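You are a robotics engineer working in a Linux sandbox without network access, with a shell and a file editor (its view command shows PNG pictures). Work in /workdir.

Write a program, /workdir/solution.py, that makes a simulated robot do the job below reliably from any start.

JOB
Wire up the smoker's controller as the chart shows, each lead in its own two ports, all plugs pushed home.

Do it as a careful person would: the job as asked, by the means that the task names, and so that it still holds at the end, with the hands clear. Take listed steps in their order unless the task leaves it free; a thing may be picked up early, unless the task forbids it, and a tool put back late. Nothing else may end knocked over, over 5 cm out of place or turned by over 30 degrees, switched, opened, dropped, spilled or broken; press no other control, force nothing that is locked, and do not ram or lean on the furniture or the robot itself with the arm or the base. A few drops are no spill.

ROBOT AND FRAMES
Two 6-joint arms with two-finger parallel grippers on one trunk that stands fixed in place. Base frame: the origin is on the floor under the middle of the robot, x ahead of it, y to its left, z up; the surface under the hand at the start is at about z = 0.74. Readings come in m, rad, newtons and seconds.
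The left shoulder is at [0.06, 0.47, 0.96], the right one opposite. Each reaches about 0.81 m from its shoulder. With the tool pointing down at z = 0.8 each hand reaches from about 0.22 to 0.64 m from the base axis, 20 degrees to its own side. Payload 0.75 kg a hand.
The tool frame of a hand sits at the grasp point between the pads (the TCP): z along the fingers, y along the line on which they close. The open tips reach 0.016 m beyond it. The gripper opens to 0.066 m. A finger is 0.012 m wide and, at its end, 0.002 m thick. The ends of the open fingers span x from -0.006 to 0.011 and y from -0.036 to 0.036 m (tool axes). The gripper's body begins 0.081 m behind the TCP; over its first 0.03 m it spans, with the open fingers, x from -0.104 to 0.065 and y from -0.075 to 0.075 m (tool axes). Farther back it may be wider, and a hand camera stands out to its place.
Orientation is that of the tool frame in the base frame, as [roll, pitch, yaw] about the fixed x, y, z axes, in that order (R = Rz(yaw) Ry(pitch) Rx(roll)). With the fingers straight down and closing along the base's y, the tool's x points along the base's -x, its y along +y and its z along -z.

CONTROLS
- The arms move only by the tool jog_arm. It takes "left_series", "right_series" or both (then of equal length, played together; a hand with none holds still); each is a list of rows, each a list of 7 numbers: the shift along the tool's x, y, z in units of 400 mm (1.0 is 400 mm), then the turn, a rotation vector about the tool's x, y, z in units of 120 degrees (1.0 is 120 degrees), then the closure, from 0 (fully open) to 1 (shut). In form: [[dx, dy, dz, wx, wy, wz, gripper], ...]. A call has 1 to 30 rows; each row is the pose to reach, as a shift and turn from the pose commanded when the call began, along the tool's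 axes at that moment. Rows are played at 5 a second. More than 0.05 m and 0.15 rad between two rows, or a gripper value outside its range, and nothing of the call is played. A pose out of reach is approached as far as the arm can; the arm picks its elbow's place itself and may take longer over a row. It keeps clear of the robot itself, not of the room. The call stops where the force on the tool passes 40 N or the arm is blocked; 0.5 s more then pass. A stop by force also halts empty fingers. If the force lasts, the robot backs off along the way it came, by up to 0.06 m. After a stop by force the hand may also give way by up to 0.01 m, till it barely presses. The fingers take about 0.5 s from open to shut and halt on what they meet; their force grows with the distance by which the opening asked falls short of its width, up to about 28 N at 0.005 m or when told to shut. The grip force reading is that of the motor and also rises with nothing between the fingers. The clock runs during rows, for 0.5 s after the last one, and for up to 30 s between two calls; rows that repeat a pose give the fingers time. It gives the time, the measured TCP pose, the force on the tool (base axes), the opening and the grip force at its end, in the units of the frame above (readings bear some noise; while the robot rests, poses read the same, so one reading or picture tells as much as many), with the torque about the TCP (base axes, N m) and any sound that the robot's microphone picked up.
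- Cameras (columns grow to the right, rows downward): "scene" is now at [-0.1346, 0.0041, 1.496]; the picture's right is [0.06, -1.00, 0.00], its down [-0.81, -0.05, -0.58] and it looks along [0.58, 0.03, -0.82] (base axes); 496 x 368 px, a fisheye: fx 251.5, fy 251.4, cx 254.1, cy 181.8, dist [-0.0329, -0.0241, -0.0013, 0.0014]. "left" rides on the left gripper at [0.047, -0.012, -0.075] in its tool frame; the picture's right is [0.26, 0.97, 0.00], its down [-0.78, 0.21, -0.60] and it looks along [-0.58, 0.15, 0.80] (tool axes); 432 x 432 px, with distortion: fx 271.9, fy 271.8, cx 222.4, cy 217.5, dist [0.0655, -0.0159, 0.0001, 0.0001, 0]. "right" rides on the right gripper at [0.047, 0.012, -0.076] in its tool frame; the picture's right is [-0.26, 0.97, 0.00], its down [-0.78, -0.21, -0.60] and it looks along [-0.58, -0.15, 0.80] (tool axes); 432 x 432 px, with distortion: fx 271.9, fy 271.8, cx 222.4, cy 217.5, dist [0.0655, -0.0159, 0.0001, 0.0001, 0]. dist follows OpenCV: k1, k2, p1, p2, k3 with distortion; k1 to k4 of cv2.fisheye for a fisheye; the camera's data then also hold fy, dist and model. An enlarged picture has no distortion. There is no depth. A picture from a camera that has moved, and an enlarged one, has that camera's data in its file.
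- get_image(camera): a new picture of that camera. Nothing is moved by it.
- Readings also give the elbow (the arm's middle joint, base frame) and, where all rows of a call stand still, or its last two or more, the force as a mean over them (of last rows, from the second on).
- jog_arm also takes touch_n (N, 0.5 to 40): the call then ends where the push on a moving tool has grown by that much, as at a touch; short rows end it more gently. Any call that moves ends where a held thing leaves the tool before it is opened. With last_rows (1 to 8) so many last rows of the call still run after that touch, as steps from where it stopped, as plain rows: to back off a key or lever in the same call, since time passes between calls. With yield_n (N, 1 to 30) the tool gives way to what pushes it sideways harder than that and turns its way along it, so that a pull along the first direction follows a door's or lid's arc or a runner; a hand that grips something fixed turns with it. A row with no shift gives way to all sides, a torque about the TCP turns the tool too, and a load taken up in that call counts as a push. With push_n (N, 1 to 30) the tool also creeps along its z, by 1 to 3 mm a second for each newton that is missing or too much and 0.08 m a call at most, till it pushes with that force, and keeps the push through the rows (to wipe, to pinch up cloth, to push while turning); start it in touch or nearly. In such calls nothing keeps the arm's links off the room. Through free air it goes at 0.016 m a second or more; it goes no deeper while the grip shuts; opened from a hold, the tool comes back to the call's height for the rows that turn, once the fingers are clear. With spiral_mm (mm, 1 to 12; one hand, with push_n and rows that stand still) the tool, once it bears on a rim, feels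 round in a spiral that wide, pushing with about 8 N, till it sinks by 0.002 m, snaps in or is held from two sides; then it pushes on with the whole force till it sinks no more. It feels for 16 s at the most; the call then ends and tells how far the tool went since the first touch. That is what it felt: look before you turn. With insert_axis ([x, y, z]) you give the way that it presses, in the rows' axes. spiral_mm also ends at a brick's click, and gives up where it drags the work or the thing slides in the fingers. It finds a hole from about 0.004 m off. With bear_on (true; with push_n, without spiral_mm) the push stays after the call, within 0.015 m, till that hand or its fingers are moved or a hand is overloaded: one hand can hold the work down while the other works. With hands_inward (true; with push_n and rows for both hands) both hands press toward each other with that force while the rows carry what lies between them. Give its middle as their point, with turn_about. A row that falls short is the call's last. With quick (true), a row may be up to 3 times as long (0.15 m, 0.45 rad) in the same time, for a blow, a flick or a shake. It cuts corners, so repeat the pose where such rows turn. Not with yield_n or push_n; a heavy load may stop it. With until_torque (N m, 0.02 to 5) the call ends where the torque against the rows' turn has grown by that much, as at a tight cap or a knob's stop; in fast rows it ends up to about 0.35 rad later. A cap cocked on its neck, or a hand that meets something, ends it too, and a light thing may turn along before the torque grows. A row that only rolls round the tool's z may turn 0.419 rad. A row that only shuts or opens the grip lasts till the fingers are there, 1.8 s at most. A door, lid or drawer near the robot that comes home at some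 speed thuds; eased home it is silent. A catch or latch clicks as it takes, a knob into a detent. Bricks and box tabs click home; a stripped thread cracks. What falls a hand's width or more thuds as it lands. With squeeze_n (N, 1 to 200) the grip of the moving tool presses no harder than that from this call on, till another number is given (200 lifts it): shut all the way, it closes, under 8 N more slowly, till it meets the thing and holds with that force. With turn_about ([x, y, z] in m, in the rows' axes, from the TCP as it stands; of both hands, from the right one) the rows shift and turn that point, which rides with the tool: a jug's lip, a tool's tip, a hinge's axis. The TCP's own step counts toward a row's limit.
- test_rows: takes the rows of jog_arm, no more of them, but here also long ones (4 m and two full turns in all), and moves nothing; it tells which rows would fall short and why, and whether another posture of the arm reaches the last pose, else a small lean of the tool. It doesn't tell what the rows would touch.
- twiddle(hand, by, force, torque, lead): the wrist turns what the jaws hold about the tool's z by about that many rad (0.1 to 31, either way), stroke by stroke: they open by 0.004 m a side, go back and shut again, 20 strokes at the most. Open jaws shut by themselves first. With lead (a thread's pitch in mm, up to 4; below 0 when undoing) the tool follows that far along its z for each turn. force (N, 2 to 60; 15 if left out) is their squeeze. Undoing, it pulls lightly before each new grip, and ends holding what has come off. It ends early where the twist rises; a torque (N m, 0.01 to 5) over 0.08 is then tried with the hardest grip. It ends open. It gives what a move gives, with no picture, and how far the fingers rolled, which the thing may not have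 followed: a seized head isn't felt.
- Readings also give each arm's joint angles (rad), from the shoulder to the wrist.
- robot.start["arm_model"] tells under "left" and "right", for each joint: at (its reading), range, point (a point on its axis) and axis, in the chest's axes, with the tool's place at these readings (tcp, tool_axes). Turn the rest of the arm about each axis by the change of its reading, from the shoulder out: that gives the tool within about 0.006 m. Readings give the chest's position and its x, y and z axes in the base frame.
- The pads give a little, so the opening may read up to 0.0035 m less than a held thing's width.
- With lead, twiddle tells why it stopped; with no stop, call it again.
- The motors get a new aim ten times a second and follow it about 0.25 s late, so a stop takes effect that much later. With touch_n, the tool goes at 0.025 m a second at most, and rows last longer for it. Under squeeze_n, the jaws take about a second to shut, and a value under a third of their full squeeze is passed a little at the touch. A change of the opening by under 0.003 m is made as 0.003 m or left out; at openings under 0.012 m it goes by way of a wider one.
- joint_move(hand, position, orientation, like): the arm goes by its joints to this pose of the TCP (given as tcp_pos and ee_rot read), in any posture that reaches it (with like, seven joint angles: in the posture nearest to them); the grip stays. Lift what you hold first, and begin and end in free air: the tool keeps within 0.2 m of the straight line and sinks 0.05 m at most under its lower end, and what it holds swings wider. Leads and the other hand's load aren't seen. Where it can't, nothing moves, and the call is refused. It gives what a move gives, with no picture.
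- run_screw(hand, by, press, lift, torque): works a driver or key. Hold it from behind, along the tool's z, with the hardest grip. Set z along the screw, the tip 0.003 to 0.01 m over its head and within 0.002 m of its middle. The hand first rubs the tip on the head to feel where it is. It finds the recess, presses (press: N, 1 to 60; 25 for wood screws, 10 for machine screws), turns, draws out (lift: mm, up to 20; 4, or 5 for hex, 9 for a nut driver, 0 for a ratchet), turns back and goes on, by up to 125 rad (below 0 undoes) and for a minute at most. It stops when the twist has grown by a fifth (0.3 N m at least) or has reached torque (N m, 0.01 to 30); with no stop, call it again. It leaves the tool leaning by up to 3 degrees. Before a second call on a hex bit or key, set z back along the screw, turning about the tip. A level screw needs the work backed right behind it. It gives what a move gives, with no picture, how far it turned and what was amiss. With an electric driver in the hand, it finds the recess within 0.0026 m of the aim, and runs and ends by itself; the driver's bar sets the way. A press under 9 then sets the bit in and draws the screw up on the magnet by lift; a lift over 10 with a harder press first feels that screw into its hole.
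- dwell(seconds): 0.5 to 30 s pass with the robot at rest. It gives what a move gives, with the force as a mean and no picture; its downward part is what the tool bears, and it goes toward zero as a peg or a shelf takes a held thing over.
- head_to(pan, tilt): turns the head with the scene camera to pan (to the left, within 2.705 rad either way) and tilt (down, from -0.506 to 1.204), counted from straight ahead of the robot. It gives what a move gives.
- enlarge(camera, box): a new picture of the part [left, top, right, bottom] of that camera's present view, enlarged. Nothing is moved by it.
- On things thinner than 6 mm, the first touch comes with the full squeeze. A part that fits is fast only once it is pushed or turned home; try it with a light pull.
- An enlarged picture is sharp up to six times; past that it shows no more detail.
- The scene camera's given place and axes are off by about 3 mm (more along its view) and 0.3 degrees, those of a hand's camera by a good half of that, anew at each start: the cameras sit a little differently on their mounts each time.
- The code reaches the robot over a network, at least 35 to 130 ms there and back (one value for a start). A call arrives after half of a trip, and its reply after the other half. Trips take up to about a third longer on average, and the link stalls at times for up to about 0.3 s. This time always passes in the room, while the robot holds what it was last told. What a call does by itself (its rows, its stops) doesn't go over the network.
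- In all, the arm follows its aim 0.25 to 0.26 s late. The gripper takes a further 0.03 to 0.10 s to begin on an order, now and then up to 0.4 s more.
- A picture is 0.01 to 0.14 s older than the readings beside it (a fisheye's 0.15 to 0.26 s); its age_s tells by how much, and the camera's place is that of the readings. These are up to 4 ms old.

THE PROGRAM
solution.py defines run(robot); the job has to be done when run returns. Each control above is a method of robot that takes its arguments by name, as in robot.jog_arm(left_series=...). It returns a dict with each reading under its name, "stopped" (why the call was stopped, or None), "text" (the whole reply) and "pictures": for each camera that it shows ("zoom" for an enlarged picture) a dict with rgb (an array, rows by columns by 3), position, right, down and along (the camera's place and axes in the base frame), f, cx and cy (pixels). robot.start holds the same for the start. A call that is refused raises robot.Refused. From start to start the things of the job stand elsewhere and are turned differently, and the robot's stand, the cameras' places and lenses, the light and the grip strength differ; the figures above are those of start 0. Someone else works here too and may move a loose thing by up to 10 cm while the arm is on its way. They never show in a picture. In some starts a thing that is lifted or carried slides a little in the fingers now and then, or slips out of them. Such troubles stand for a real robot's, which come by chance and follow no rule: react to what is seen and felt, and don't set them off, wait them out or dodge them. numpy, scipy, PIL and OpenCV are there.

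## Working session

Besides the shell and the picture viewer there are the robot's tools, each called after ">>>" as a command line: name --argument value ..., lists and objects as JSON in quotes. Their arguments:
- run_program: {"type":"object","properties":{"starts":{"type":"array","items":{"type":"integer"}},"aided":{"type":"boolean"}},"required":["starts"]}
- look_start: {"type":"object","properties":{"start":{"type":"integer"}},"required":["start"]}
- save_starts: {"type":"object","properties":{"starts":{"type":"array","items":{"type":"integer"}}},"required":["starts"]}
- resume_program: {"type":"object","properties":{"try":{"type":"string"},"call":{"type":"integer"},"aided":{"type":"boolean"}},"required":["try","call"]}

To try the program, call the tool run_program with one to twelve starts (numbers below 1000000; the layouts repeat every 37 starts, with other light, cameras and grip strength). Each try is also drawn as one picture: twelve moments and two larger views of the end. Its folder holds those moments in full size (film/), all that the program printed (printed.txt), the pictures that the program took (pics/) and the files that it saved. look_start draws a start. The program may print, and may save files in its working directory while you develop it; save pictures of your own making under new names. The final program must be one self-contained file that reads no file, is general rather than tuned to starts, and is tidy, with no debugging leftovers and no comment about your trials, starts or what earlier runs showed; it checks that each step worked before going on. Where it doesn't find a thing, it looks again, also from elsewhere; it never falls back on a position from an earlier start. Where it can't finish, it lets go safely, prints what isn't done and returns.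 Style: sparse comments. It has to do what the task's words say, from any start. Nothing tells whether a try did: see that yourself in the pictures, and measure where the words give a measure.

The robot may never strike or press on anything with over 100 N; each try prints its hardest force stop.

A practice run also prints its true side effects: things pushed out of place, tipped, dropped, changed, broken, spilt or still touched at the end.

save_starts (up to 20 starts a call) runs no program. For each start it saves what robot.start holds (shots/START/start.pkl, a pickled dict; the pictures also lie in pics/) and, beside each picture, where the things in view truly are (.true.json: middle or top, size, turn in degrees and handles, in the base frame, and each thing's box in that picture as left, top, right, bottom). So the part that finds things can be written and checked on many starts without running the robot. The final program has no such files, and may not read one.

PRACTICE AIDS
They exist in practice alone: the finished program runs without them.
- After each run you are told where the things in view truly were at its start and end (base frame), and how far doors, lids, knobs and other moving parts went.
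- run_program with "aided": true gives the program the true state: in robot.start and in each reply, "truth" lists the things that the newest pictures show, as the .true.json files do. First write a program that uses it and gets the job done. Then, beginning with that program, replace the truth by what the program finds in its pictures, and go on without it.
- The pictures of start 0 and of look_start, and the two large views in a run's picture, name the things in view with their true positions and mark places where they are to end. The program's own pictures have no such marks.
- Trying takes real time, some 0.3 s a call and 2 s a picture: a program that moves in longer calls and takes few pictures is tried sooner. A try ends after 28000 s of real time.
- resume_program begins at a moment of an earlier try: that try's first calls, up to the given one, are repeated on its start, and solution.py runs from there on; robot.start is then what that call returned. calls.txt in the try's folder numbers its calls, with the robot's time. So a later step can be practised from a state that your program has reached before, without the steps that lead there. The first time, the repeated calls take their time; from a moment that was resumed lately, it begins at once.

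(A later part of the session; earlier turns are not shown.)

```bash
cd /workdir && wc -l src/*.py dev/*.py && cat dev/build.sh && cat src/01_geom.py src/02_view.py
```

```text
  150 src/01_geom.py
   89 src/02_view.py
   84 src/03_board.py
   92 src/04_locate.py
  155 src/05_plugs.py
  152 src/06_arm.py
  104 src/07_plan.py
  141 src/08_job.py
  121 dev/arm.py
   59 dev/ba.py
  121 dev/base.py
   25 dev/e1.py
   43 dev/e2.py
   28 dev/e3.py
   57 dev/e4.py
   17 dev/e5.py
   11 dev/e6.py
  102 dev/kin.py
   19 dev/load.py
   53 dev/mock.py
   22 dev/mont.py
   28 dev/rec.py
   13 dev/show.py
   27 dev/su.py
   14 dev/t.py
   12 dev/t2.py
    6 dev/tl.py
  106 dev/vis.py
   26 dev/x1.py
   72 dev/x2.py
 1949 total
#!/bin/bash
cd /workdir; cat src/0*.py dev/rec.py "$@" > solution.py; python3 -m py_compile solution.py && echo built
"""Wire the smoker's controller as its chart shows."""
import cv2
import numpy as np
from scipy import ndimage
from scipy.optimize import least_squares, linear_sum_assignment
from scipy.spatial.transform import Rotation

SIDE = {'left': 1.0, 'right': -1.0}
OTHER = {'left': 'right', 'right': 'left'}
UP = np.array([0.0, 0.0, 1.0])
rad = np.radians
norm = np.linalg.norm


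class Trouble(Exception):
    pass


# Geometry

def unit(v):
    return np.asarray(v, float) / (norm(v) + 1e-12)


def rx(a):
    c, s = np.cos(a), np.sin(a)
    return np.array([[1, 0, 0], [0, c, -s], [0, s, c]])


def ry(a):
    c, s = np.cos(a), np.sin(a)
    return np.array([[c, 0, s], [0, 1, 0], [-s, 0, c]])


def rz(a):
    c, s = np.cos(a), np.sin(a)
    return np.array([[c, -s, 0], [s, c, 0], [0, 0, 1]])


def rotm(v):
    return cv2.Rodrigues(np.array(v, float))[0]


def rotv(R):
    return Rotation.from_matrix(R).as_rotvec()


def pose(R, p):
    T = np.eye(4)
    T[:3, :3], T[:3, 3] = R, p
    return T


def nudge(x):
    return pose(rotm(x[3:]), x[:3])


def inv(T):
    return pose(T[:3, :3].T, -T[:3, :3].T @ T[:3, 3])


def apply(T, pts):
    return np.asarray(pts, float) @ T[:3, :3].T + T[:3, 3]


def shifted(T, d):
    return pose(T[:3, :3], T[:3, 3] + d)


def twist(A, B):
    return np.r_[B[:3, 3] - A[:3, 3], rotv(B[:3, :3] @ A[:3, :3].T)]


def heading(a):
    return np.array([np.cos(a), np.sin(a), 0.0])


def bearing(v):
    return np.arctan2(v[1], v[0])


def wrap(a):
    return (a + np.pi) % (2 * np.pi) - np.pi


def across(axis):
    u = unit(np.cross(axis, np.eye(3)[np.argmin(np.abs(axis))]))
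    return u, np.cross(axis, u)


def frame(z, x, p):
    z = unit(z)
    x = unit(x - z * np.dot(x, z))
    return pose(np.array([x, np.cross(z, x), z]).T, p)


def grid(x0, x1, y0, y1, step, z):
    """Points of a level plane laid out like a picture taken from above by the robot."""
    X, Y = np.meshgrid(np.arange(x1, x0 - step / 2, -step), np.arange(y1, y0 - step / 2, -step), indexing='ij')
    return np.dstack([X, Y, np.full_like(X, z)])


# Arm kinematics

Q_LOW = np.array([-3.054, -1.815, 0.035, -3.054, -1.832, -3.054])
Q_HIGH = np.array([3.054, 1.221, 3.106, 3.054, 2.199, 3.054])
UPPER, FORE, HAND, CRANK = np.hypot(0.05955, 0.3), 0.3, 0.1998, np.arctan2(0.05955, 0.3)
FLANGE = np.array([[0.0, 0, 1], [0, 1, 0], [-1, 0, 0]])


def shoulder(hand):
    return np.array([0.06, 0.47 * SIDE[hand], 0.96])


def links(hand, q):
    s = -SIDE[hand]
    R = rz(s * q[0]) @ ry(q[1])
    elbow = shoulder(hand) + R @ [0.05955, 0, 0.3]
    R = R @ ry(q[2] - np.pi / 2)
    wrist = elbow + R[:, 0] * FORE
    R = R @ rx(s * q[3]) @ ry(q[4]) @ rx(s * q[5])
    return elbow, wrist, pose(R @ FLANGE, wrist + R[:, 0] * HAND)


def fk(hand, q):
    return links(hand, q)[2]


def ik(hand, T):
    s = -SIDE[hand]
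    w = T[:3, 3] - HAND * T[:3, 2] - shoulder(hand)
    d = norm(w)
    if not 0.14 < d < UPPER + FORE - 1e-4:
        return []
    lean = np.arctan2(np.hypot(w[0], w[1]), w[2]) - np.arccos((d * d + UPPER ** 2 - FORE ** 2) / (2 * d * UPPER))
    bend = np.pi - np.arccos((UPPER ** 2 + FORE ** 2 - d * d) / (2 * UPPER * FORE))
    M = (rz(bearing(w)) @ ry(lean + bend - np.pi / 2)).T @ T[:3, :3] @ FLANGE.T
    return [np.array([s * bearing(w), lean - CRANK, bend + CRANK, s * np.arctan2(k * M[1, 0], -k * M[2, 0]),
                      k * np.arccos(np.clip(M[0, 0], -1, 1)), s * np.arctan2(k * M[0, 1], k * M[0, 2])]) for k in (1, -1)]


def jacobian(hand, q):
    T = fk(hand, q)
    J = np.zeros((6, 6))
    for i in range(6):
        D = fk(hand, q + 1e-5 * np.eye(6)[i])
        W = D[:3, :3] @ T[:3, :3].T
        J[:, i] = np.r_[D[:3, 3] - T[:3, 3], W[2, 1], W[0, 2], W[1, 0]] / 1e-5
    return J


# Pictures

def gray(rgb):
    return rgb.astype(np.float32) @ np.float32([0.3, 0.5, 0.2])


def blur(img, sigma):
    return cv2.GaussianBlur(np.float32(img), (0, 0), sigma)


def summit(score):
    """The highest value of a map, with its column and row to a fraction of a cell."""
    r, c = np.unravel_index(np.argmax(score), score.shape)
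    if not (0 < r < score.shape[0] - 1 and 0 < c < score.shape[1] - 1):
        return 0.0, np.array([c, r], float)
    s = score[r - 1:r + 2, c - 1:c + 2].astype(float)
    mixed = (s[2, 2] + s[0, 0] - s[0, 2] - s[2, 0]) / 4
    H = np.array([[s[1, 0] + s[1, 2] - 2 * s[1, 1] - 1e-9, mixed], [mixed, s[0, 1] + s[2, 1] - 2 * s[1, 1] - 1e-9]])
    step = np.linalg.lstsq(H, [(s[1, 0] - s[1, 2]) / 2, (s[0, 1] - s[2, 1]) / 2], rcond=None)[0]
    return s[1, 1], np.array([c, r]) + np.clip(step, -1, 1)


class View:
    def __init__(self, pic):
        self.rgb = np.ascontiguousarray(pic['rgb'])
        self.size = np.array(self.rgb.shape[1::-1])
        self.given = frame(pic['along'], np.array(pic['right'], float), pic['position'])
        self.T = self.given
        self.K = np.array([[pic['f'], 0, pic['cx']], [0, pic.get('fy', pic['f']), pic['cy']], [0, 0, 1.0]])
        self.f = self.K[0, 0]
        self.dist = np.zeros(5) if pic.get('dist') is None else np.array(pic['dist'], float)
        self.fish = pic.get('model') == 'fisheye'

    @property
    def eye(self):
        return self.T[:3, 3]

    def project(self, pts, T=None):
        p = apply(inv(self.T if T is None else T), pts)
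        xy = p[..., :2] / np.maximum(p[..., 2:], 1e-4)
        r2 = (xy ** 2).sum(-1, keepdims=True)
        if self.fish:
            r = np.sqrt(r2) + 1e-12
            t = np.arctan(r)
            xy = xy * t * (1 + sum(k * t ** (2 * i + 2) for i, k in enumerate(self.dist))) / r
        else:
            r2 = np.minimum(r2, 2.0)
            xy = xy * (1 + self.dist[0] * r2 + self.dist[1] * r2 ** 2)
        return xy * self.K.diagonal()[:2] + self.K[:2, 2]

    def sights(self, uv):
        undo = cv2.fisheye.undistortPoints if self.fish else cv2.undistortPoints
        xy = undo(np.array(uv, float).reshape(-1, 1, 2), self.K, self.dist).reshape(np.shape(uv))
        return np.concatenate([xy, np.ones_like(xy[..., :1])], -1)

    def rays(self, uv):
        d = self.sights(uv) @ self.T[:3, :3].T
        return d / norm(d, axis=-1, keepdims=True)

    def on_plane(self, uv, z):
        d = self.rays(uv)
        return self.eye + d * (z - self.eye[2]) / np.minimum(d[..., 2:], -1e-3)

    def inside(self, uv, border=0):
        return ((uv >= border) & (uv <= self.size - 1 - border)).all(-1)

    def sample(self, pts, img=None):
        uv = np.clip(self.project(pts), -99, 9999).astype(np.float32)
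        return cv2.remap(self.rgb if img is None else img, uv, None, cv2.INTER_LINEAR), self.inside(uv)

    def box(self, pts, pad=0):
        """The square part of the picture that holds these points."""
        uv = self.project(np.reshape(pts, (-1, 3)))
        half = min((uv.max(0) - uv.min(0)).max() / 2 + pad, self.size.min() / 2 - 1)
        mid = np.clip((uv.max(0) + uv.min(0)) / 2, half, self.size - 1 - half)
        return [float(v) for v in np.r_[mid - half, mid + half]]


def mosaic(views, pts):
    out, best = np.zeros(pts.shape, np.float32), np.zeros(pts.shape[:2])
    for v in views:
        img, ok = v.sample(pts)
        uv = v.project(pts)
        weight = ok * v.f * (1 + np.minimum(uv, v.size - 1 - uv).min(-1) / 500)
        out[weight > best] = img[weight > best]
        best = np.maximum(best, weight)
    return out, best > 0
```

```bash
cd /workdir && cat src/06_arm.py src/07_plan.py
```

```text
# Driving the soft arms

BAND = np.array([0.004, 0.016, 0.0065, 0.003, 0.004, 0.002])  # rad of command that friction takes up
STIFFNESS = np.array([200.0, 170, 300, 50, 95, 20])
FIX_DOUBT = np.r_[[0.05] * 6, 0.006, 0.006, 0.002, 0.002, 0.002, 0.003, [0.004] * 3]
SPAN = 0.066


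class Arm:
    """Joint vectors are as the motors read them; poses are true ones, through the learned fix."""

    def __init__(self, robot, hand):
        self.robot, self.hand = robot, hand
        self.fix, self.sightings = np.zeros(15), []  # joint offsets, base shift, camera mount
        self.read(robot.start)
        self.order, self.centre = fk(hand, self.q), np.zeros(6)
        self.closure = 0.0
        self.lens = View(robot.start['pictures'][hand])
        self.white = white_point(self.lens.rgb)
        self.mount = inv(fk(hand, self.q)) @ self.lens.given

    def sharpen(self, q, T):
        weight = np.repeat([1e4, 1e3], 3)
        J = jacobian(self.hand, q) * weight[:, None]
        return q + np.linalg.solve(J.T @ J + np.eye(6) * 400 ** 2, J.T @ (twist(fk(self.hand, q), T) * weight))

    def read(self, reply):
        get = {key: reply.get(f'{self.hand}_{key}') for key in ('joint angles', 'ee_rot', 'tcp_pos', 'gripper_width')}
        T = pose(Rotation.from_euler('xyz', get['ee_rot']).as_matrix(), get['tcp_pos'])
        self.q = self.sharpen(np.delete(np.array(get['joint angles'], float), 2), T)
        self.width = get['gripper_width']
        self.reply = reply

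    def tool(self, q, fix=None):
        fix = self.fix if fix is None else fix
        return shifted(fk(self.hand, q + fix[:6]), fix[6:9])

    def camera(self, q, fix=None):
        return self.tool(q, fix) @ self.mount @ nudge((self.fix if fix is None else fix)[9:])

    @property
    def T(self):
        return self.tool(self.q)

    def solve(self, T, margin=0.04):
        found = ik(self.hand, shifted(T, -self.fix[6:9]))
        if found:
            q = wrap(found[0] - self.fix[:6])
            if (q > Q_LOW + margin).all() and (q < Q_HIGH - margin).all() and q[4] > 2 * margin:
                return q
        return None

    def look(self, pts=None, pad=0):
        """A picture from this hand, enlarged round the given points."""
        if pts is None:
            view = View(self.robot.get_image(camera=self.hand)['pictures'][self.hand])
        else:
            self.lens.T = self.camera(self.q)
            view = View(self.robot.enlarge(camera=self.hand, box=self.lens.box(pts, pad))['pictures']['zoom'])
        view.q = self.sharpen(self.q, view.given @ inv(self.mount))
        view.T, view.white = self.camera(view.q), self.white
        free = np.ones(view.rgb.shape[:2], np.uint8)
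        for corners in finger_corners(self.width):
            uv = np.clip(view.project(apply(self.tool(view.q), corners)), -9999, 9999)
            cv2.fillConvexPoly(free, cv2.convexHull(np.int32(uv)), 0)
        view.free = cv2.erode(free, np.ones((7, 7), np.uint8))
        return view

    def learn(self, view, covariance):
        wobble = np.diag(np.repeat([0.0006, 0.002], 3) ** 2)
        self.sightings.append((view.q, view.T, np.linalg.cholesky(np.linalg.inv(covariance + wobble)).T))

        def misfit(fix):
            errors = [(inv(T) @ self.camera(q, fix), W) for q, T, W in self.sightings]
            return np.r_[np.ravel([W @ np.r_[D[:3, 3], rotv(D[:3, :3])] for D, W in errors]), fix / FIX_DOUBT]

        sol = least_squares(misfit, self.fix, x_scale=FIX_DOUBT, loss='soft_l1', f_scale=2, max_nfev=12)
        self.fix = sol.x
        return norm(sol.fun[-21:-15])

    def ordered(self):
        found = ik(self.hand, self.order)
        return min(found, key=lambda q: np.abs(q - self.q).sum()) if found else self.q + self.centre

    def play(self, aims, step=0.04, hold=0, **options):
        """Send joint aims as rows; gives why the arm stopped, if it did."""
        rows, last = [], self.ordered()
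        for aim in aims:
            poses = [fk(self.hand, last + (aim - last) * t) for t in np.linspace(0, 1, 7)]
            rates = np.array([twist(a, b) for a, b in zip(poses, poses[1:])]) * 6
            n = int(max(norm(rates[:, :3], axis=1).max() / step, norm(rates[:, 3:], axis=1).max() / 0.135,
                        np.abs(aim - last).max() / 0.25)) + 1
            rows += [fk(self.hand, last + (aim - last) * k / n) for k in range(1, n + 1)]
            last = aim
        rows += [rows[-1] if rows else self.order] * hold
        self.heard = ''
        for i in range(0, len(rows), 30):
            steps = [inv(self.order) @ T for T in rows[i:i + 30]]
            series = [[*map(float, np.r_[D[:3, 3] / 0.4, rotv(D[:3, :3]) / rad(120), self.closure])] for D in steps]
            reply = self.robot.jog_arm(**{self.hand + '_series': series}, **options)
            self.read(reply)
            self.heard += str(reply.get('heard') or '')
            self.order = rows[i:i + 30][-1]
            if reply['stopped']:
                self.order, self.centre = fk(self.hand, self.q), np.zeros(6)
                return reply['stopped']
        return None

    def follow(self, path, step=0.04, free=True, hold=0):
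        """Go along joint waypoints, leading each joint by its friction."""
        last, aims = self.q, []
        lead = np.clip((self.ordered() - self.q - self.centre) / BAND, -1, 1)
        for q in path:
            moving = np.abs(q - last) > 0.0006
            lead = np.where(moving, np.sign(q - last), lead)
            if not aims and len(path) > 1:
                aims.append(last + self.centre + BAND * lead)
            aims.append(q + self.centre + BAND * lead)
            before, last = last, q
        stopped = self.play(aims, step, hold)
        if free and not stopped:
            slack = self.ordered() - self.q
            slid = (self.q - before) * lead > 0.002
            self.centre += 0.7 * slid * (slack - BAND * lead - self.centre)
            self.centre = np.clip(self.centre, slack - BAND, slack + BAND)
        return stopped

    def straight(self, goal, step=0.02, start=None):
        start = self.T if start is None else start
        e = twist(start, goal)
        n = int(max(norm(e[:3]) / step, norm(e[3:]) / 0.12)) + 1
        path = [self.solve(pose(rotm(e[3:] * k / n) @ start[:3, :3], start[:3, 3] + e[:3] * k / n), 0.01)
                for k in range(1, n + 1)]
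        if any(q is None for q in path) or (n > 1 and np.abs(np.diff(path, axis=0)).max() > 1):
            raise Trouble(f'the {self.hand} arm does not reach there')
        return path

    def line(self, goal, step=0.02, free=True):
        stopped = self.follow(self.straight(goal, step), step * 1.3, free)
        if stopped:
            raise Trouble(f'the {self.hand} arm was stopped: {stopped}')

    def settle(self, goal, tolerance=0.001, tries=3):
        for _ in range(tries):
            if norm(twist(self.T, goal)[:3]) > tolerance:
                self.line(goal)

    def fingers(self, width, rows=3):
        self.closure = float(np.clip(1 - width / SPAN, 0, 1))
        self.play([], hold=rows)


# Keeping clear of things

PINCH = np.array([0.002, 0.0, 0.01])  # where the plug's axis passes between the pads, in tool axes
CART = np.array([[-1, -1, 0], [0.185, 1, 0.84]])
FIXED = np.array([[[x0, y0, 0], [x1, y1, top]] for x0, x1, y0, y1, top in BOXES + [
    UNIT, (-0.029, 0.12, -0.36, 0.36, PLANK), (0.045, 0.11, 0.125, 0.345, 0.83), (0.045, 0.11, -0.345, -0.125, 0.83),
    (0.052, 0.095, -0.095, -0.05, 0.825), (0.14, 1, -0.5, 0.5, 1.1)]])


def block_points(x0, x1, y0, y1, z0, z1):
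    ticks = [np.linspace(a, b, int((b - a) / 0.014) + 2) for a, b in ((x0, x1), (y0, y1), (z0, z1))]
    pts = np.stack(np.meshgrid(*ticks), -1).reshape(-1, 3)
    return pts[((pts == pts.min(0)) | (pts == pts.max(0))).any(1)]


def finger_points(width):
    tips, roots = finger_corners(width).reshape(2, 2, 4, 3).transpose(1, 0, 2, 3)
    tips, roots = (np.concatenate([a, (a[:, :2] + a[:, 2:]) / 2], 1) for a in (tips, roots))
    return np.concatenate([(tips + (roots - tips) * t).reshape(-1, 3) for t in np.linspace(0, 1.3, 13) ** 1.3 / 1.4])


def palm_points(hand):
    y = -0.012 * SIDE[hand]
    return np.vstack([block_points(-0.025, 0.025, -0.075, 0.075, -0.11, -0.081),
                      block_points(0.034, 0.062, y - 0.016, y + 0.016, -0.11, -0.076),
                      block_points(-0.087, -0.05, -0.022, 0.022, -0.11, -0.081),
                      block_points(-0.104, -0.09, -0.022, 0.022, -0.12, -0.1),
                      block_points(-0.03, 0.03, -0.032, 0.032, -0.22, -0.12)])


PALM = {hand: palm_points(hand) for hand in SIDE}


def gap(pts, blocks):
    blocks = np.reshape(blocks, (-1, 1, 2, 3))
    return norm(np.maximum(np.maximum(blocks[:, :, 0] - pts, pts - blocks[:, :, 1]), 0), axis=2).min()


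def gap_to_rod(pts, a, b):
    t = np.clip((pts - a) @ (b - a) / ((b - a) @ (b - a)), 0, 1)
    return norm(pts - a - t[:, None] * (b - a), axis=1).min()


def leaning(azimuth, tilt, camera_up):
    """A tool that points down and, by the tilt, toward the azimuth."""
    z = heading(azimuth) * np.sin(tilt) - UP * np.cos(tilt)
    x = heading(azimuth) * np.cos(tilt) + UP * np.sin(tilt)
    return frame(z, x if camera_up else -x, np.zeros(3))


def placed(T, point, at):
    """The same turn of the tool, with one of its points at a given place."""
    return pose(T[:3, :3], at - T[:3, :3] @ point)


def grip_pose(plug, tilt):
    """The fingers lean over the cable and point toward the pin."""
    down = unit(plug.axis * plug.axis[2] - UP)
    T = frame(plug.axis * np.sin(tilt) + down * np.cos(tilt), plug.axis, np.zeros(3))
    return placed(T, PINCH, plug.centre - plug.axis * 0.002)


def upright(held, azimuth, face):
    """The tool pose that stands the held plug, pin down, with its face at a given place."""
    R = frame(-UP, heading(azimuth), np.zeros(3)) @ inv(frame(held.axis, UP, np.zeros(3)))
    return placed(R, held.face, face)


class Room:
    def __init__(self, board):
        self.board, self.seated = board, {}

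    def clearance(self, hand, T, width):
        """The gaps of the hand's body and of its fingers to the fixed things and seated plugs."""
        gaps = []
        for pts in (apply(T, PALM[hand]), apply(T, finger_points(width))):
            local = self.board.local(pts)
            plugs = [gap_to_rod(local, PORTS[i], PORTS[i] + UP * (BODY - 0.003)) - RADIUS for i in self.seated]
            gaps.append(min(gap(local, FIXED), gap(pts, CART), *plugs))
        return min(gaps[0], apply(T, PALM[hand])[:, 2].min() - TABLE), gaps[1]

    def passable(self, arm, path, width, least):
        for qa, qb in zip(path, path[1:]):
            for t in np.linspace(0, 1, int(np.abs(qb - qa).max() / 0.08) + 2)[1:]:
                T = arm.tool(qa + (qb - qa) * t)
                if min(*self.clearance(arm.hand, T, width), T[2, 3] - TABLE - 0.016) < least:
                    return False
        return True

    def travel(self, arm, goal, least=0.02):
        """Move by the joints, over the top of things where the direct way is too close."""
        start = arm.q
        least = min(least, *(0.8 * min(self.clearance(arm.hand, arm.tool(q), arm.width)) for q in (start, goal)))
        for lift in (0, 0.15, 0.3, 0.5, 0.7):
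            back = np.array([0, lift, 0, 0, 0, 0])
            path = [start, start - back, goal - back, goal] if lift else [start, goal]
            if self.passable(arm, path, arm.width, least):
                stopped = arm.follow(path[1:])
                if stopped:
                    raise Trouble(f'the {arm.hand} arm was stopped: {stopped}')
                return
        raise Trouble(f'the {arm.hand} arm finds no free way')
```

```bash
cd /workdir && cat src/08_job.py dev/x2.py dev/rec.py dev/load.py
```

```text
# The job

VIEWS = ((15, 38, True, 0.22), (55, 30, True, 0.2), (-15, 35, True, 0.21), (-40, 8, False, 0.2),
         (-30, 28, False, 0.19), (10, 15, False, 0.19), (-85, 35, True, 0.205))


class Job:
    def __init__(self, robot):
        self.robot = robot
        self.arms = {hand: Arm(robot, hand) for hand in SIDE}
        self.board = self.room = None

    def park(self, arm):
        goal = arm.solve(placed(leaning(0, 0, False), np.zeros(3), [0.3, 0.54 * SIDE[arm.hand], 1.04]))
        if np.abs(goal - arm.q).max() > 0.1:
            self.room.travel(arm, goal) if self.room else arm.follow([goal])

    def scene(self, pts=None, pad=0):
        if pts is None:
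            view = self.wide = View(self.robot.get_image(camera='scene')['pictures']['scene'])
            self.white = white_point(view.rgb)
        else:
            view = View(self.robot.enlarge(camera='scene', box=self.wide.box(pts, pad))['pictures']['zoom'])
        view.white = self.white
        if self.board:
            view.T = view.given @ self.board.camera_error
        return view

    def find_board(self):
        for arm in self.arms.values():
            self.park(arm)
        for pan, tilt in ((0, 0.85), (0.15, 0.75), (-0.15, 0.95), (0, 0.65)):
            self.robot.head_to(pan=pan, tilt=tilt)
            self.robot.dwell(seconds=0.5)
            fit, T = spot_board(self.scene())
            if fit > 0.5:
                try:
                    self.board = Board(T, [self.scene(apply(T, [0.03, y, BOX_TOP]), 44) for y in (0.235, 0, -0.235)])
                except Trouble:
                    continue
                self.wide.T = self.wide.given @ self.board.camera_error
                self.room = Room(self.board)
                return
        raise Trouble('the board was not found')

    def viewpoint(self, arm, azimuth, tilt, camera_up, distance):
        side = SIDE[arm.hand]
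        eye = inv(arm.T) @ arm.camera(arm.q)
        point = apply(eye, unit(arm.lens.sights(arm.lens.size * [0.52, 0.3])) * distance)
        for y in np.arange(0.1, 0.3, 0.02):
            target = apply(self.board.T, [0.02, y * side, BOX_TOP])
            T = placed(leaning(rad(azimuth) * side, rad(tilt), camera_up), point, target)
            q = arm.solve(T, 0.15)
            if q is not None and q[2] > 0.6 and min(self.room.clearance(arm.hand, T, SPAN)) > (0.03 if arm.sightings else 0.05):
                return q
        return None

    def calibrate(self, arm):
        for spec in VIEWS:
            q = self.viewpoint(arm, *spec)
            if q is None:
                continue
            self.room.travel(arm, q, 0.03 if len(arm.sightings) > 1 else 0.05)
            arm.play([], hold=1)
            view = arm.look()
            if len(arm.sightings) < 2:
                rough_place(view, self.board)
            covariance = locate(view, self.board, (0.02, 0.08), (0.016, 0.006, 0.002), 0.7)
            if covariance is not None:
                arm.learn(view, covariance)
        if len(arm.sightings) < 4:
            raise Trouble(f'the {arm.hand} camera does not find the board')
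        print(arm.hand, np.round(np.degrees(arm.fix[:6]), 2), np.round(arm.fix[6:] * 1000, 1))

    def survey(self):
        """The loose plugs that the scene camera sees, and the masks of the leads."""
        front = self.board.T[0, 3]
        views = [self.scene([[front - 0.26, y, LYING], [front + 0.1, y, LYING], [front - 0.1, y - 0.21, LYING],
                             [front - 0.1, y + 0.21, LYING]], 2) for y in self.board.T[1, 3] + np.array([0.4, 0, -0.4])]
        cells = grid(0.2, front + 0.13, -0.8, 0.8, 0.001, LYING)
        img = mosaic(views + [self.wide], cells)[0] / self.white
        img[within(self.board.local(cells), (0.075, 1, -0.39, 0.39))] = 0
        self.cells, self.masks = cells, {colour: lead_mask(img, colour) for colour in COLOURS}
        self.loose = {colour: spot_plugs(mask, cells, colour)[:2] for colour, mask in self.masks.items()}

    def sight(self, arm, plug, spread):
        """The plug as the hand's camera sees it, if it still is within the spread of where it was."""
        view = arm.look(plug.centre + spread * np.array([[1, 0, 0], [-1, 0, 0], [0, 1, 0], [0, -1, 0]]), 6)
        found = []
        for z in (plug.centre[2], plug.centre[2] + 0.02, plug.centre[2] + 0.04):
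            middle = view.on_plane(view.project(plug.centre), z)
            cells = grid(-spread, spread, -spread, spread, 0.001, 0) + middle
            img = view.sample(cells, blur(view.rgb, 0.0004 * view.f / norm(middle - view.eye)))[0] / view.white
            found += spot_plugs(lead_mask(img, plug.colour), cells, plug.colour)
        if not found:
            return None
        guess = max(found, key=lambda p: p.fit - 3 * norm((p.centre - plug.centre)[:2]) + 0.1 * p.axis @ plug.axis)

        def resting(p):
            off = np.array([(p.centre[2] - LYING) / 0.001, p.axis[2] / 0.03])
            return np.sign(off) * np.sqrt(np.log1p(off ** 2))

        seen = fit_plug(view, guess, resting)
        say('sight', len(found), guess.fit, seen.fit, seen.centre, seen.axis)
        return seen if seen.fit > 0.4 else None

    def in_hand(self, arm, held):
        """The held plug, in tool axes, as the hand's camera sees it now."""
        view = arm.look(held.moved(arm.T).rims(), 18)
        tool = arm.tool(view.q)

        def pinched(p):
            p = p.moved(inv(tool))
            return np.r_[(p.centre - held.centre) / 0.005, (p.axis - held.axis) / [0.15, 0.05, 0.15]]

        seen = fit_plug(view, held.moved(tool), pinched).moved(inv(tool))
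        say('in hand', seen.fit, seen.centre, seen.axis)
        return seen

    def grasp(self, arm, plug, tilt, opening=0.034):
        self.room.travel(arm, arm.solve(shifted(grip_pose(plug, tilt), UP * 0.08)))
        arm.fingers(opening)
        for spread, height in ((0.06, 0.025), (0.036, 0.012)):
            plug = self.sight(arm, plug, spread)
            if plug is None:
                raise Trouble('the plug is not where it was seen')
            arm.line(shifted(grip_pose(plug, tilt), UP * height))
        goal = grip_pose(plug, tilt)
        arm.settle(shifted(goal, UP * 0.012), 0.002)
        arm.line(goal, 0.005)
        say('down', twist(goal, arm.T) * 1000)
        arm.settle(goal, 0.0015, 2)
        say('down', twist(goal, arm.T) * 1000, arm.reply[arm.hand + '_force'])
        held = plug.moved(inv(arm.T))
        arm.fingers(0, 4)
        say('shut', arm.width, held.centre, held.axis)
        held = self.in_hand(arm, Plug(plug.colour, held.centre * [1, 0, 1], held.axis * [1, 0, 1]))
        arm.line(shifted(arm.T, UP * 0.08))
        return self.in_hand(arm, held)


def see_port(job, arm, i, est):
    view = arm.look(est + 0.022 * np.array([[1, 0, 0], [-1, 0, 0], [0, 1, 0], [0, -1, 0], [0, 0, 1]]))
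    fit, uv, radius = spot_port(view, est, i >= 6, 0.005)
    if fit < 0.5: say('no port', fit); return est
    d = view.rays(uv); p = view.eye + d * ((est - view.eye) @ d)
    say('port', fit, radius, (p - job.board.ports[i]) * 1000)
    return p

def trial(job, rec, arm, colour, i, pin, az):
    side = SIDE[arm.hand]
    plug = max(job.loose[colour], key=lambda p: p.centre[1] * side)
    held = job.grasp(arm, plug, rad(40))
    port = job.board.ports[i]
    job.room.travel(arm, arm.solve(upright(held, az, port + UP * 0.06 - heading(az) * 0.02)))
    held = job.in_hand(arm, held)
    arm.line(upright(held, az, port + UP * 0.04))
    view = arm.look(); T0 = view.T
    if locate(view, job.board, (0.002, 0.006), (0.005, 0.002), 0.3) is not None:
        est = apply(T0 @ inv(view.T), port); say('locate', view.dbg[3].sum(), view.dbg[4], (est - port) * 1000)
    else: est = port
    est = see_port(job, arm, i, est)
    arm.line(upright(held, az, est + UP * (pin + 0.01)))
    est = see_port(job, arm, i, est)
    held = job.in_hand(arm, held)
    say('CALL', rec.n, arm.q)
    F = np.array([heading(az), heading(az + np.pi / 2), UP])
    def where(): return F @ (held.moved(arm.T).face - UP * pin - est) * 1000
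    for along, aside in [(0, 5), (0, 4), (0, 3), (0, 2), (0, -5), (0, -4), (0, -3), (0, -2), (5, 0), (3.5, 0), (2, 0), (-5, 0), (-3.5, 0), (-2, 0), (0, 0)]:
        at = est + np.array([along, aside, 0]) @ F / 1000
        arm.line(upright(held, az, at + UP * (pin + 0.008)))
        a = where()
        arm.line(upright(held, az, at + UP * (pin + 0.004)))
        arm.settle(upright(held, az, at + UP * (pin + 0.004)), 0.001, 2)
        b = where()
        arm.line(upright(held, az, at + UP * (pin - 0.005)), 0.003, free=False)
        c = where()
        arm.look(est + 0.016 * np.array([[1, 0, 0], [-1, 0, 0], [0, 1, 0], [0, -1, 0], [0, 0, 2.4]]))
        say(rec.n, along, aside, a, b, c, arm.heard)
        if (along, aside) != (0, 0): arm.line(shifted(arm.T, UP * 0.01))
    goal = upright(held, az, est)
    for f in (4, 8, 12, 16, 20, 24):
        q = arm.solve(shifted(goal, UP * max(where()[2] / 1000 + pin - 0.002, 0)))
        push = jacobian(arm.hand, arm.q).T @ np.r_[-UP * f, np.cross(held.moved(arm.T).centre - arm.T[:3, 3], -UP * f)] / STIFFNESS
        arm.play([q + arm.centre + push + BAND * np.sign(push)], 0.01, 2)
        say(f, where(), arm.reply[arm.hand + '_force'], arm.heard)
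        if arm.heard: break
    job.in_hand(arm, held)
    arm.play([arm.q + arm.centre], 0.02, 1)
    job.in_hand(arm, held)
    arm.fingers(0.024)
    seen = job.in_hand(arm, held).moved(arm.T)
    say('seated', F @ (seen.face - est) * 1000, seen.axis)
    arm.line(shifted(arm.T, -arm.T[:3, 2] * 0.07))
    arm.look()
    job.park(arm)

def run(robot):
    rec = Rec(robot)
    try:
        job = Job(rec)
        job.find_board()
        for arm in job.arms.values():
            job.calibrate(arm)
            job.park(arm)
        job.survey()
        trial(job, rec, job.arms['left'], 'purple', 2, 0.010, rad(-15))
        job.survey()
        trial(job, rec, job.arms['right'], 'green', 11, 0.014, rad(15))
        job.survey()
    finally:
        rec.save()

# ---- dev only: recording and replay
import pickle as _pk, os as _os
class Rec:
    def __init__(s, robot, replay=None, upto=0):
        s.robot, s.Refused, s.log, s.queue = robot, getattr(robot, 'Refused', Exception), [], []
        if replay:
            old = _pk.load(open(replay, 'rb'))
            s.log.append(old[0]); s.start = s.unpack(old[0][2]); s.queue = old[1:1 + upto]
        else:
            s.start = robot.start; s.log.append(('start', {}, s.pack(robot.start)))
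    def pack(s, r):
        r = dict(r); r['pictures'] = {k: dict(p, rgb=cv2.imencode('.png', p['rgb'])[1]) for k, p in r.get('pictures', {}).items()}; return r
    def unpack(s, r):
        r = dict(r); r['pictures'] = {k: dict(p, rgb=cv2.imdecode(p['rgb'], 1)) for k, p in r['pictures'].items()}; return r
    def __getattr__(s, name):
        def call(**k):
            if s.queue:
                e = s.queue.pop(0); assert e[0] == name, ('replay mismatch', len(s.log), e[0], name)
                s.log.append(e); return s.unpack(e[2])
            if s.robot is None: raise SystemExit('end of replay')
            r = getattr(s.robot, name)(**k); s.log.append((name, k, s.pack(r))); return r
        return call
    @property
    def n(s): return len(s.log) - 1
    def save(s): _pk.dump(s.log, open('log.pkl', 'wb'))
def say(*a):
    print(*[np.array2string(np.asarray(x, float), precision=4 if np.abs(x).max() < 2 else 1, suppress_small=True, max_line_width=200).replace('  ', ' ') if isinstance(x, (np.ndarray, list, float, np.floating)) else x for x in a], flush=True)
import sys, pickle, glob, time; sys.path.insert(0,'/workdir/dev')
from mont import mont
for _f in sorted(glob.glob('/workdir/src/0*.py')): exec(compile(open(_f).read(),_f,'exec'))
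np.set_printoptions(precision=4,suppress=True,linewidth=170)
exec(open('/workdir/dev/rec.py').read())
def record(run): return pickle.load(open(glob.glob(f'/workdir/runs/{run}')[0]+'/log.pkl','rb'))
class Feed:
    "serves the recorded reply number i to whatever is asked"
    def __init__(s,L): s.L=L; s.start=Rec.unpack(s,L[0][2]); s.i=0
    def __getattr__(s,n): return lambda **k: Rec.unpack(s,s.L[s.i][2])
def hand_view(job,i):
    L=job.robot.L; arm=job.arms[L[i][1]['camera']]
    j=max(k for k in range(i) if 'left_tcp_pos' in L[k][2]); arm.read(L[j][2]); job.robot.i=i
    return arm.look() if L[i][0]=='get_image' else arm.look(np.array([[0,0,0.]]))
def replay_board(run):
    L=record(run); rec=Rec(None,glob.glob(f'/workdir/runs/{run}')[0]+'/log.pkl',10**6); job=Job(rec); job.find_board()
    job.robot=Feed(L)
    for a in job.arms.values(): a.robot=job.robot
    return job,L
```

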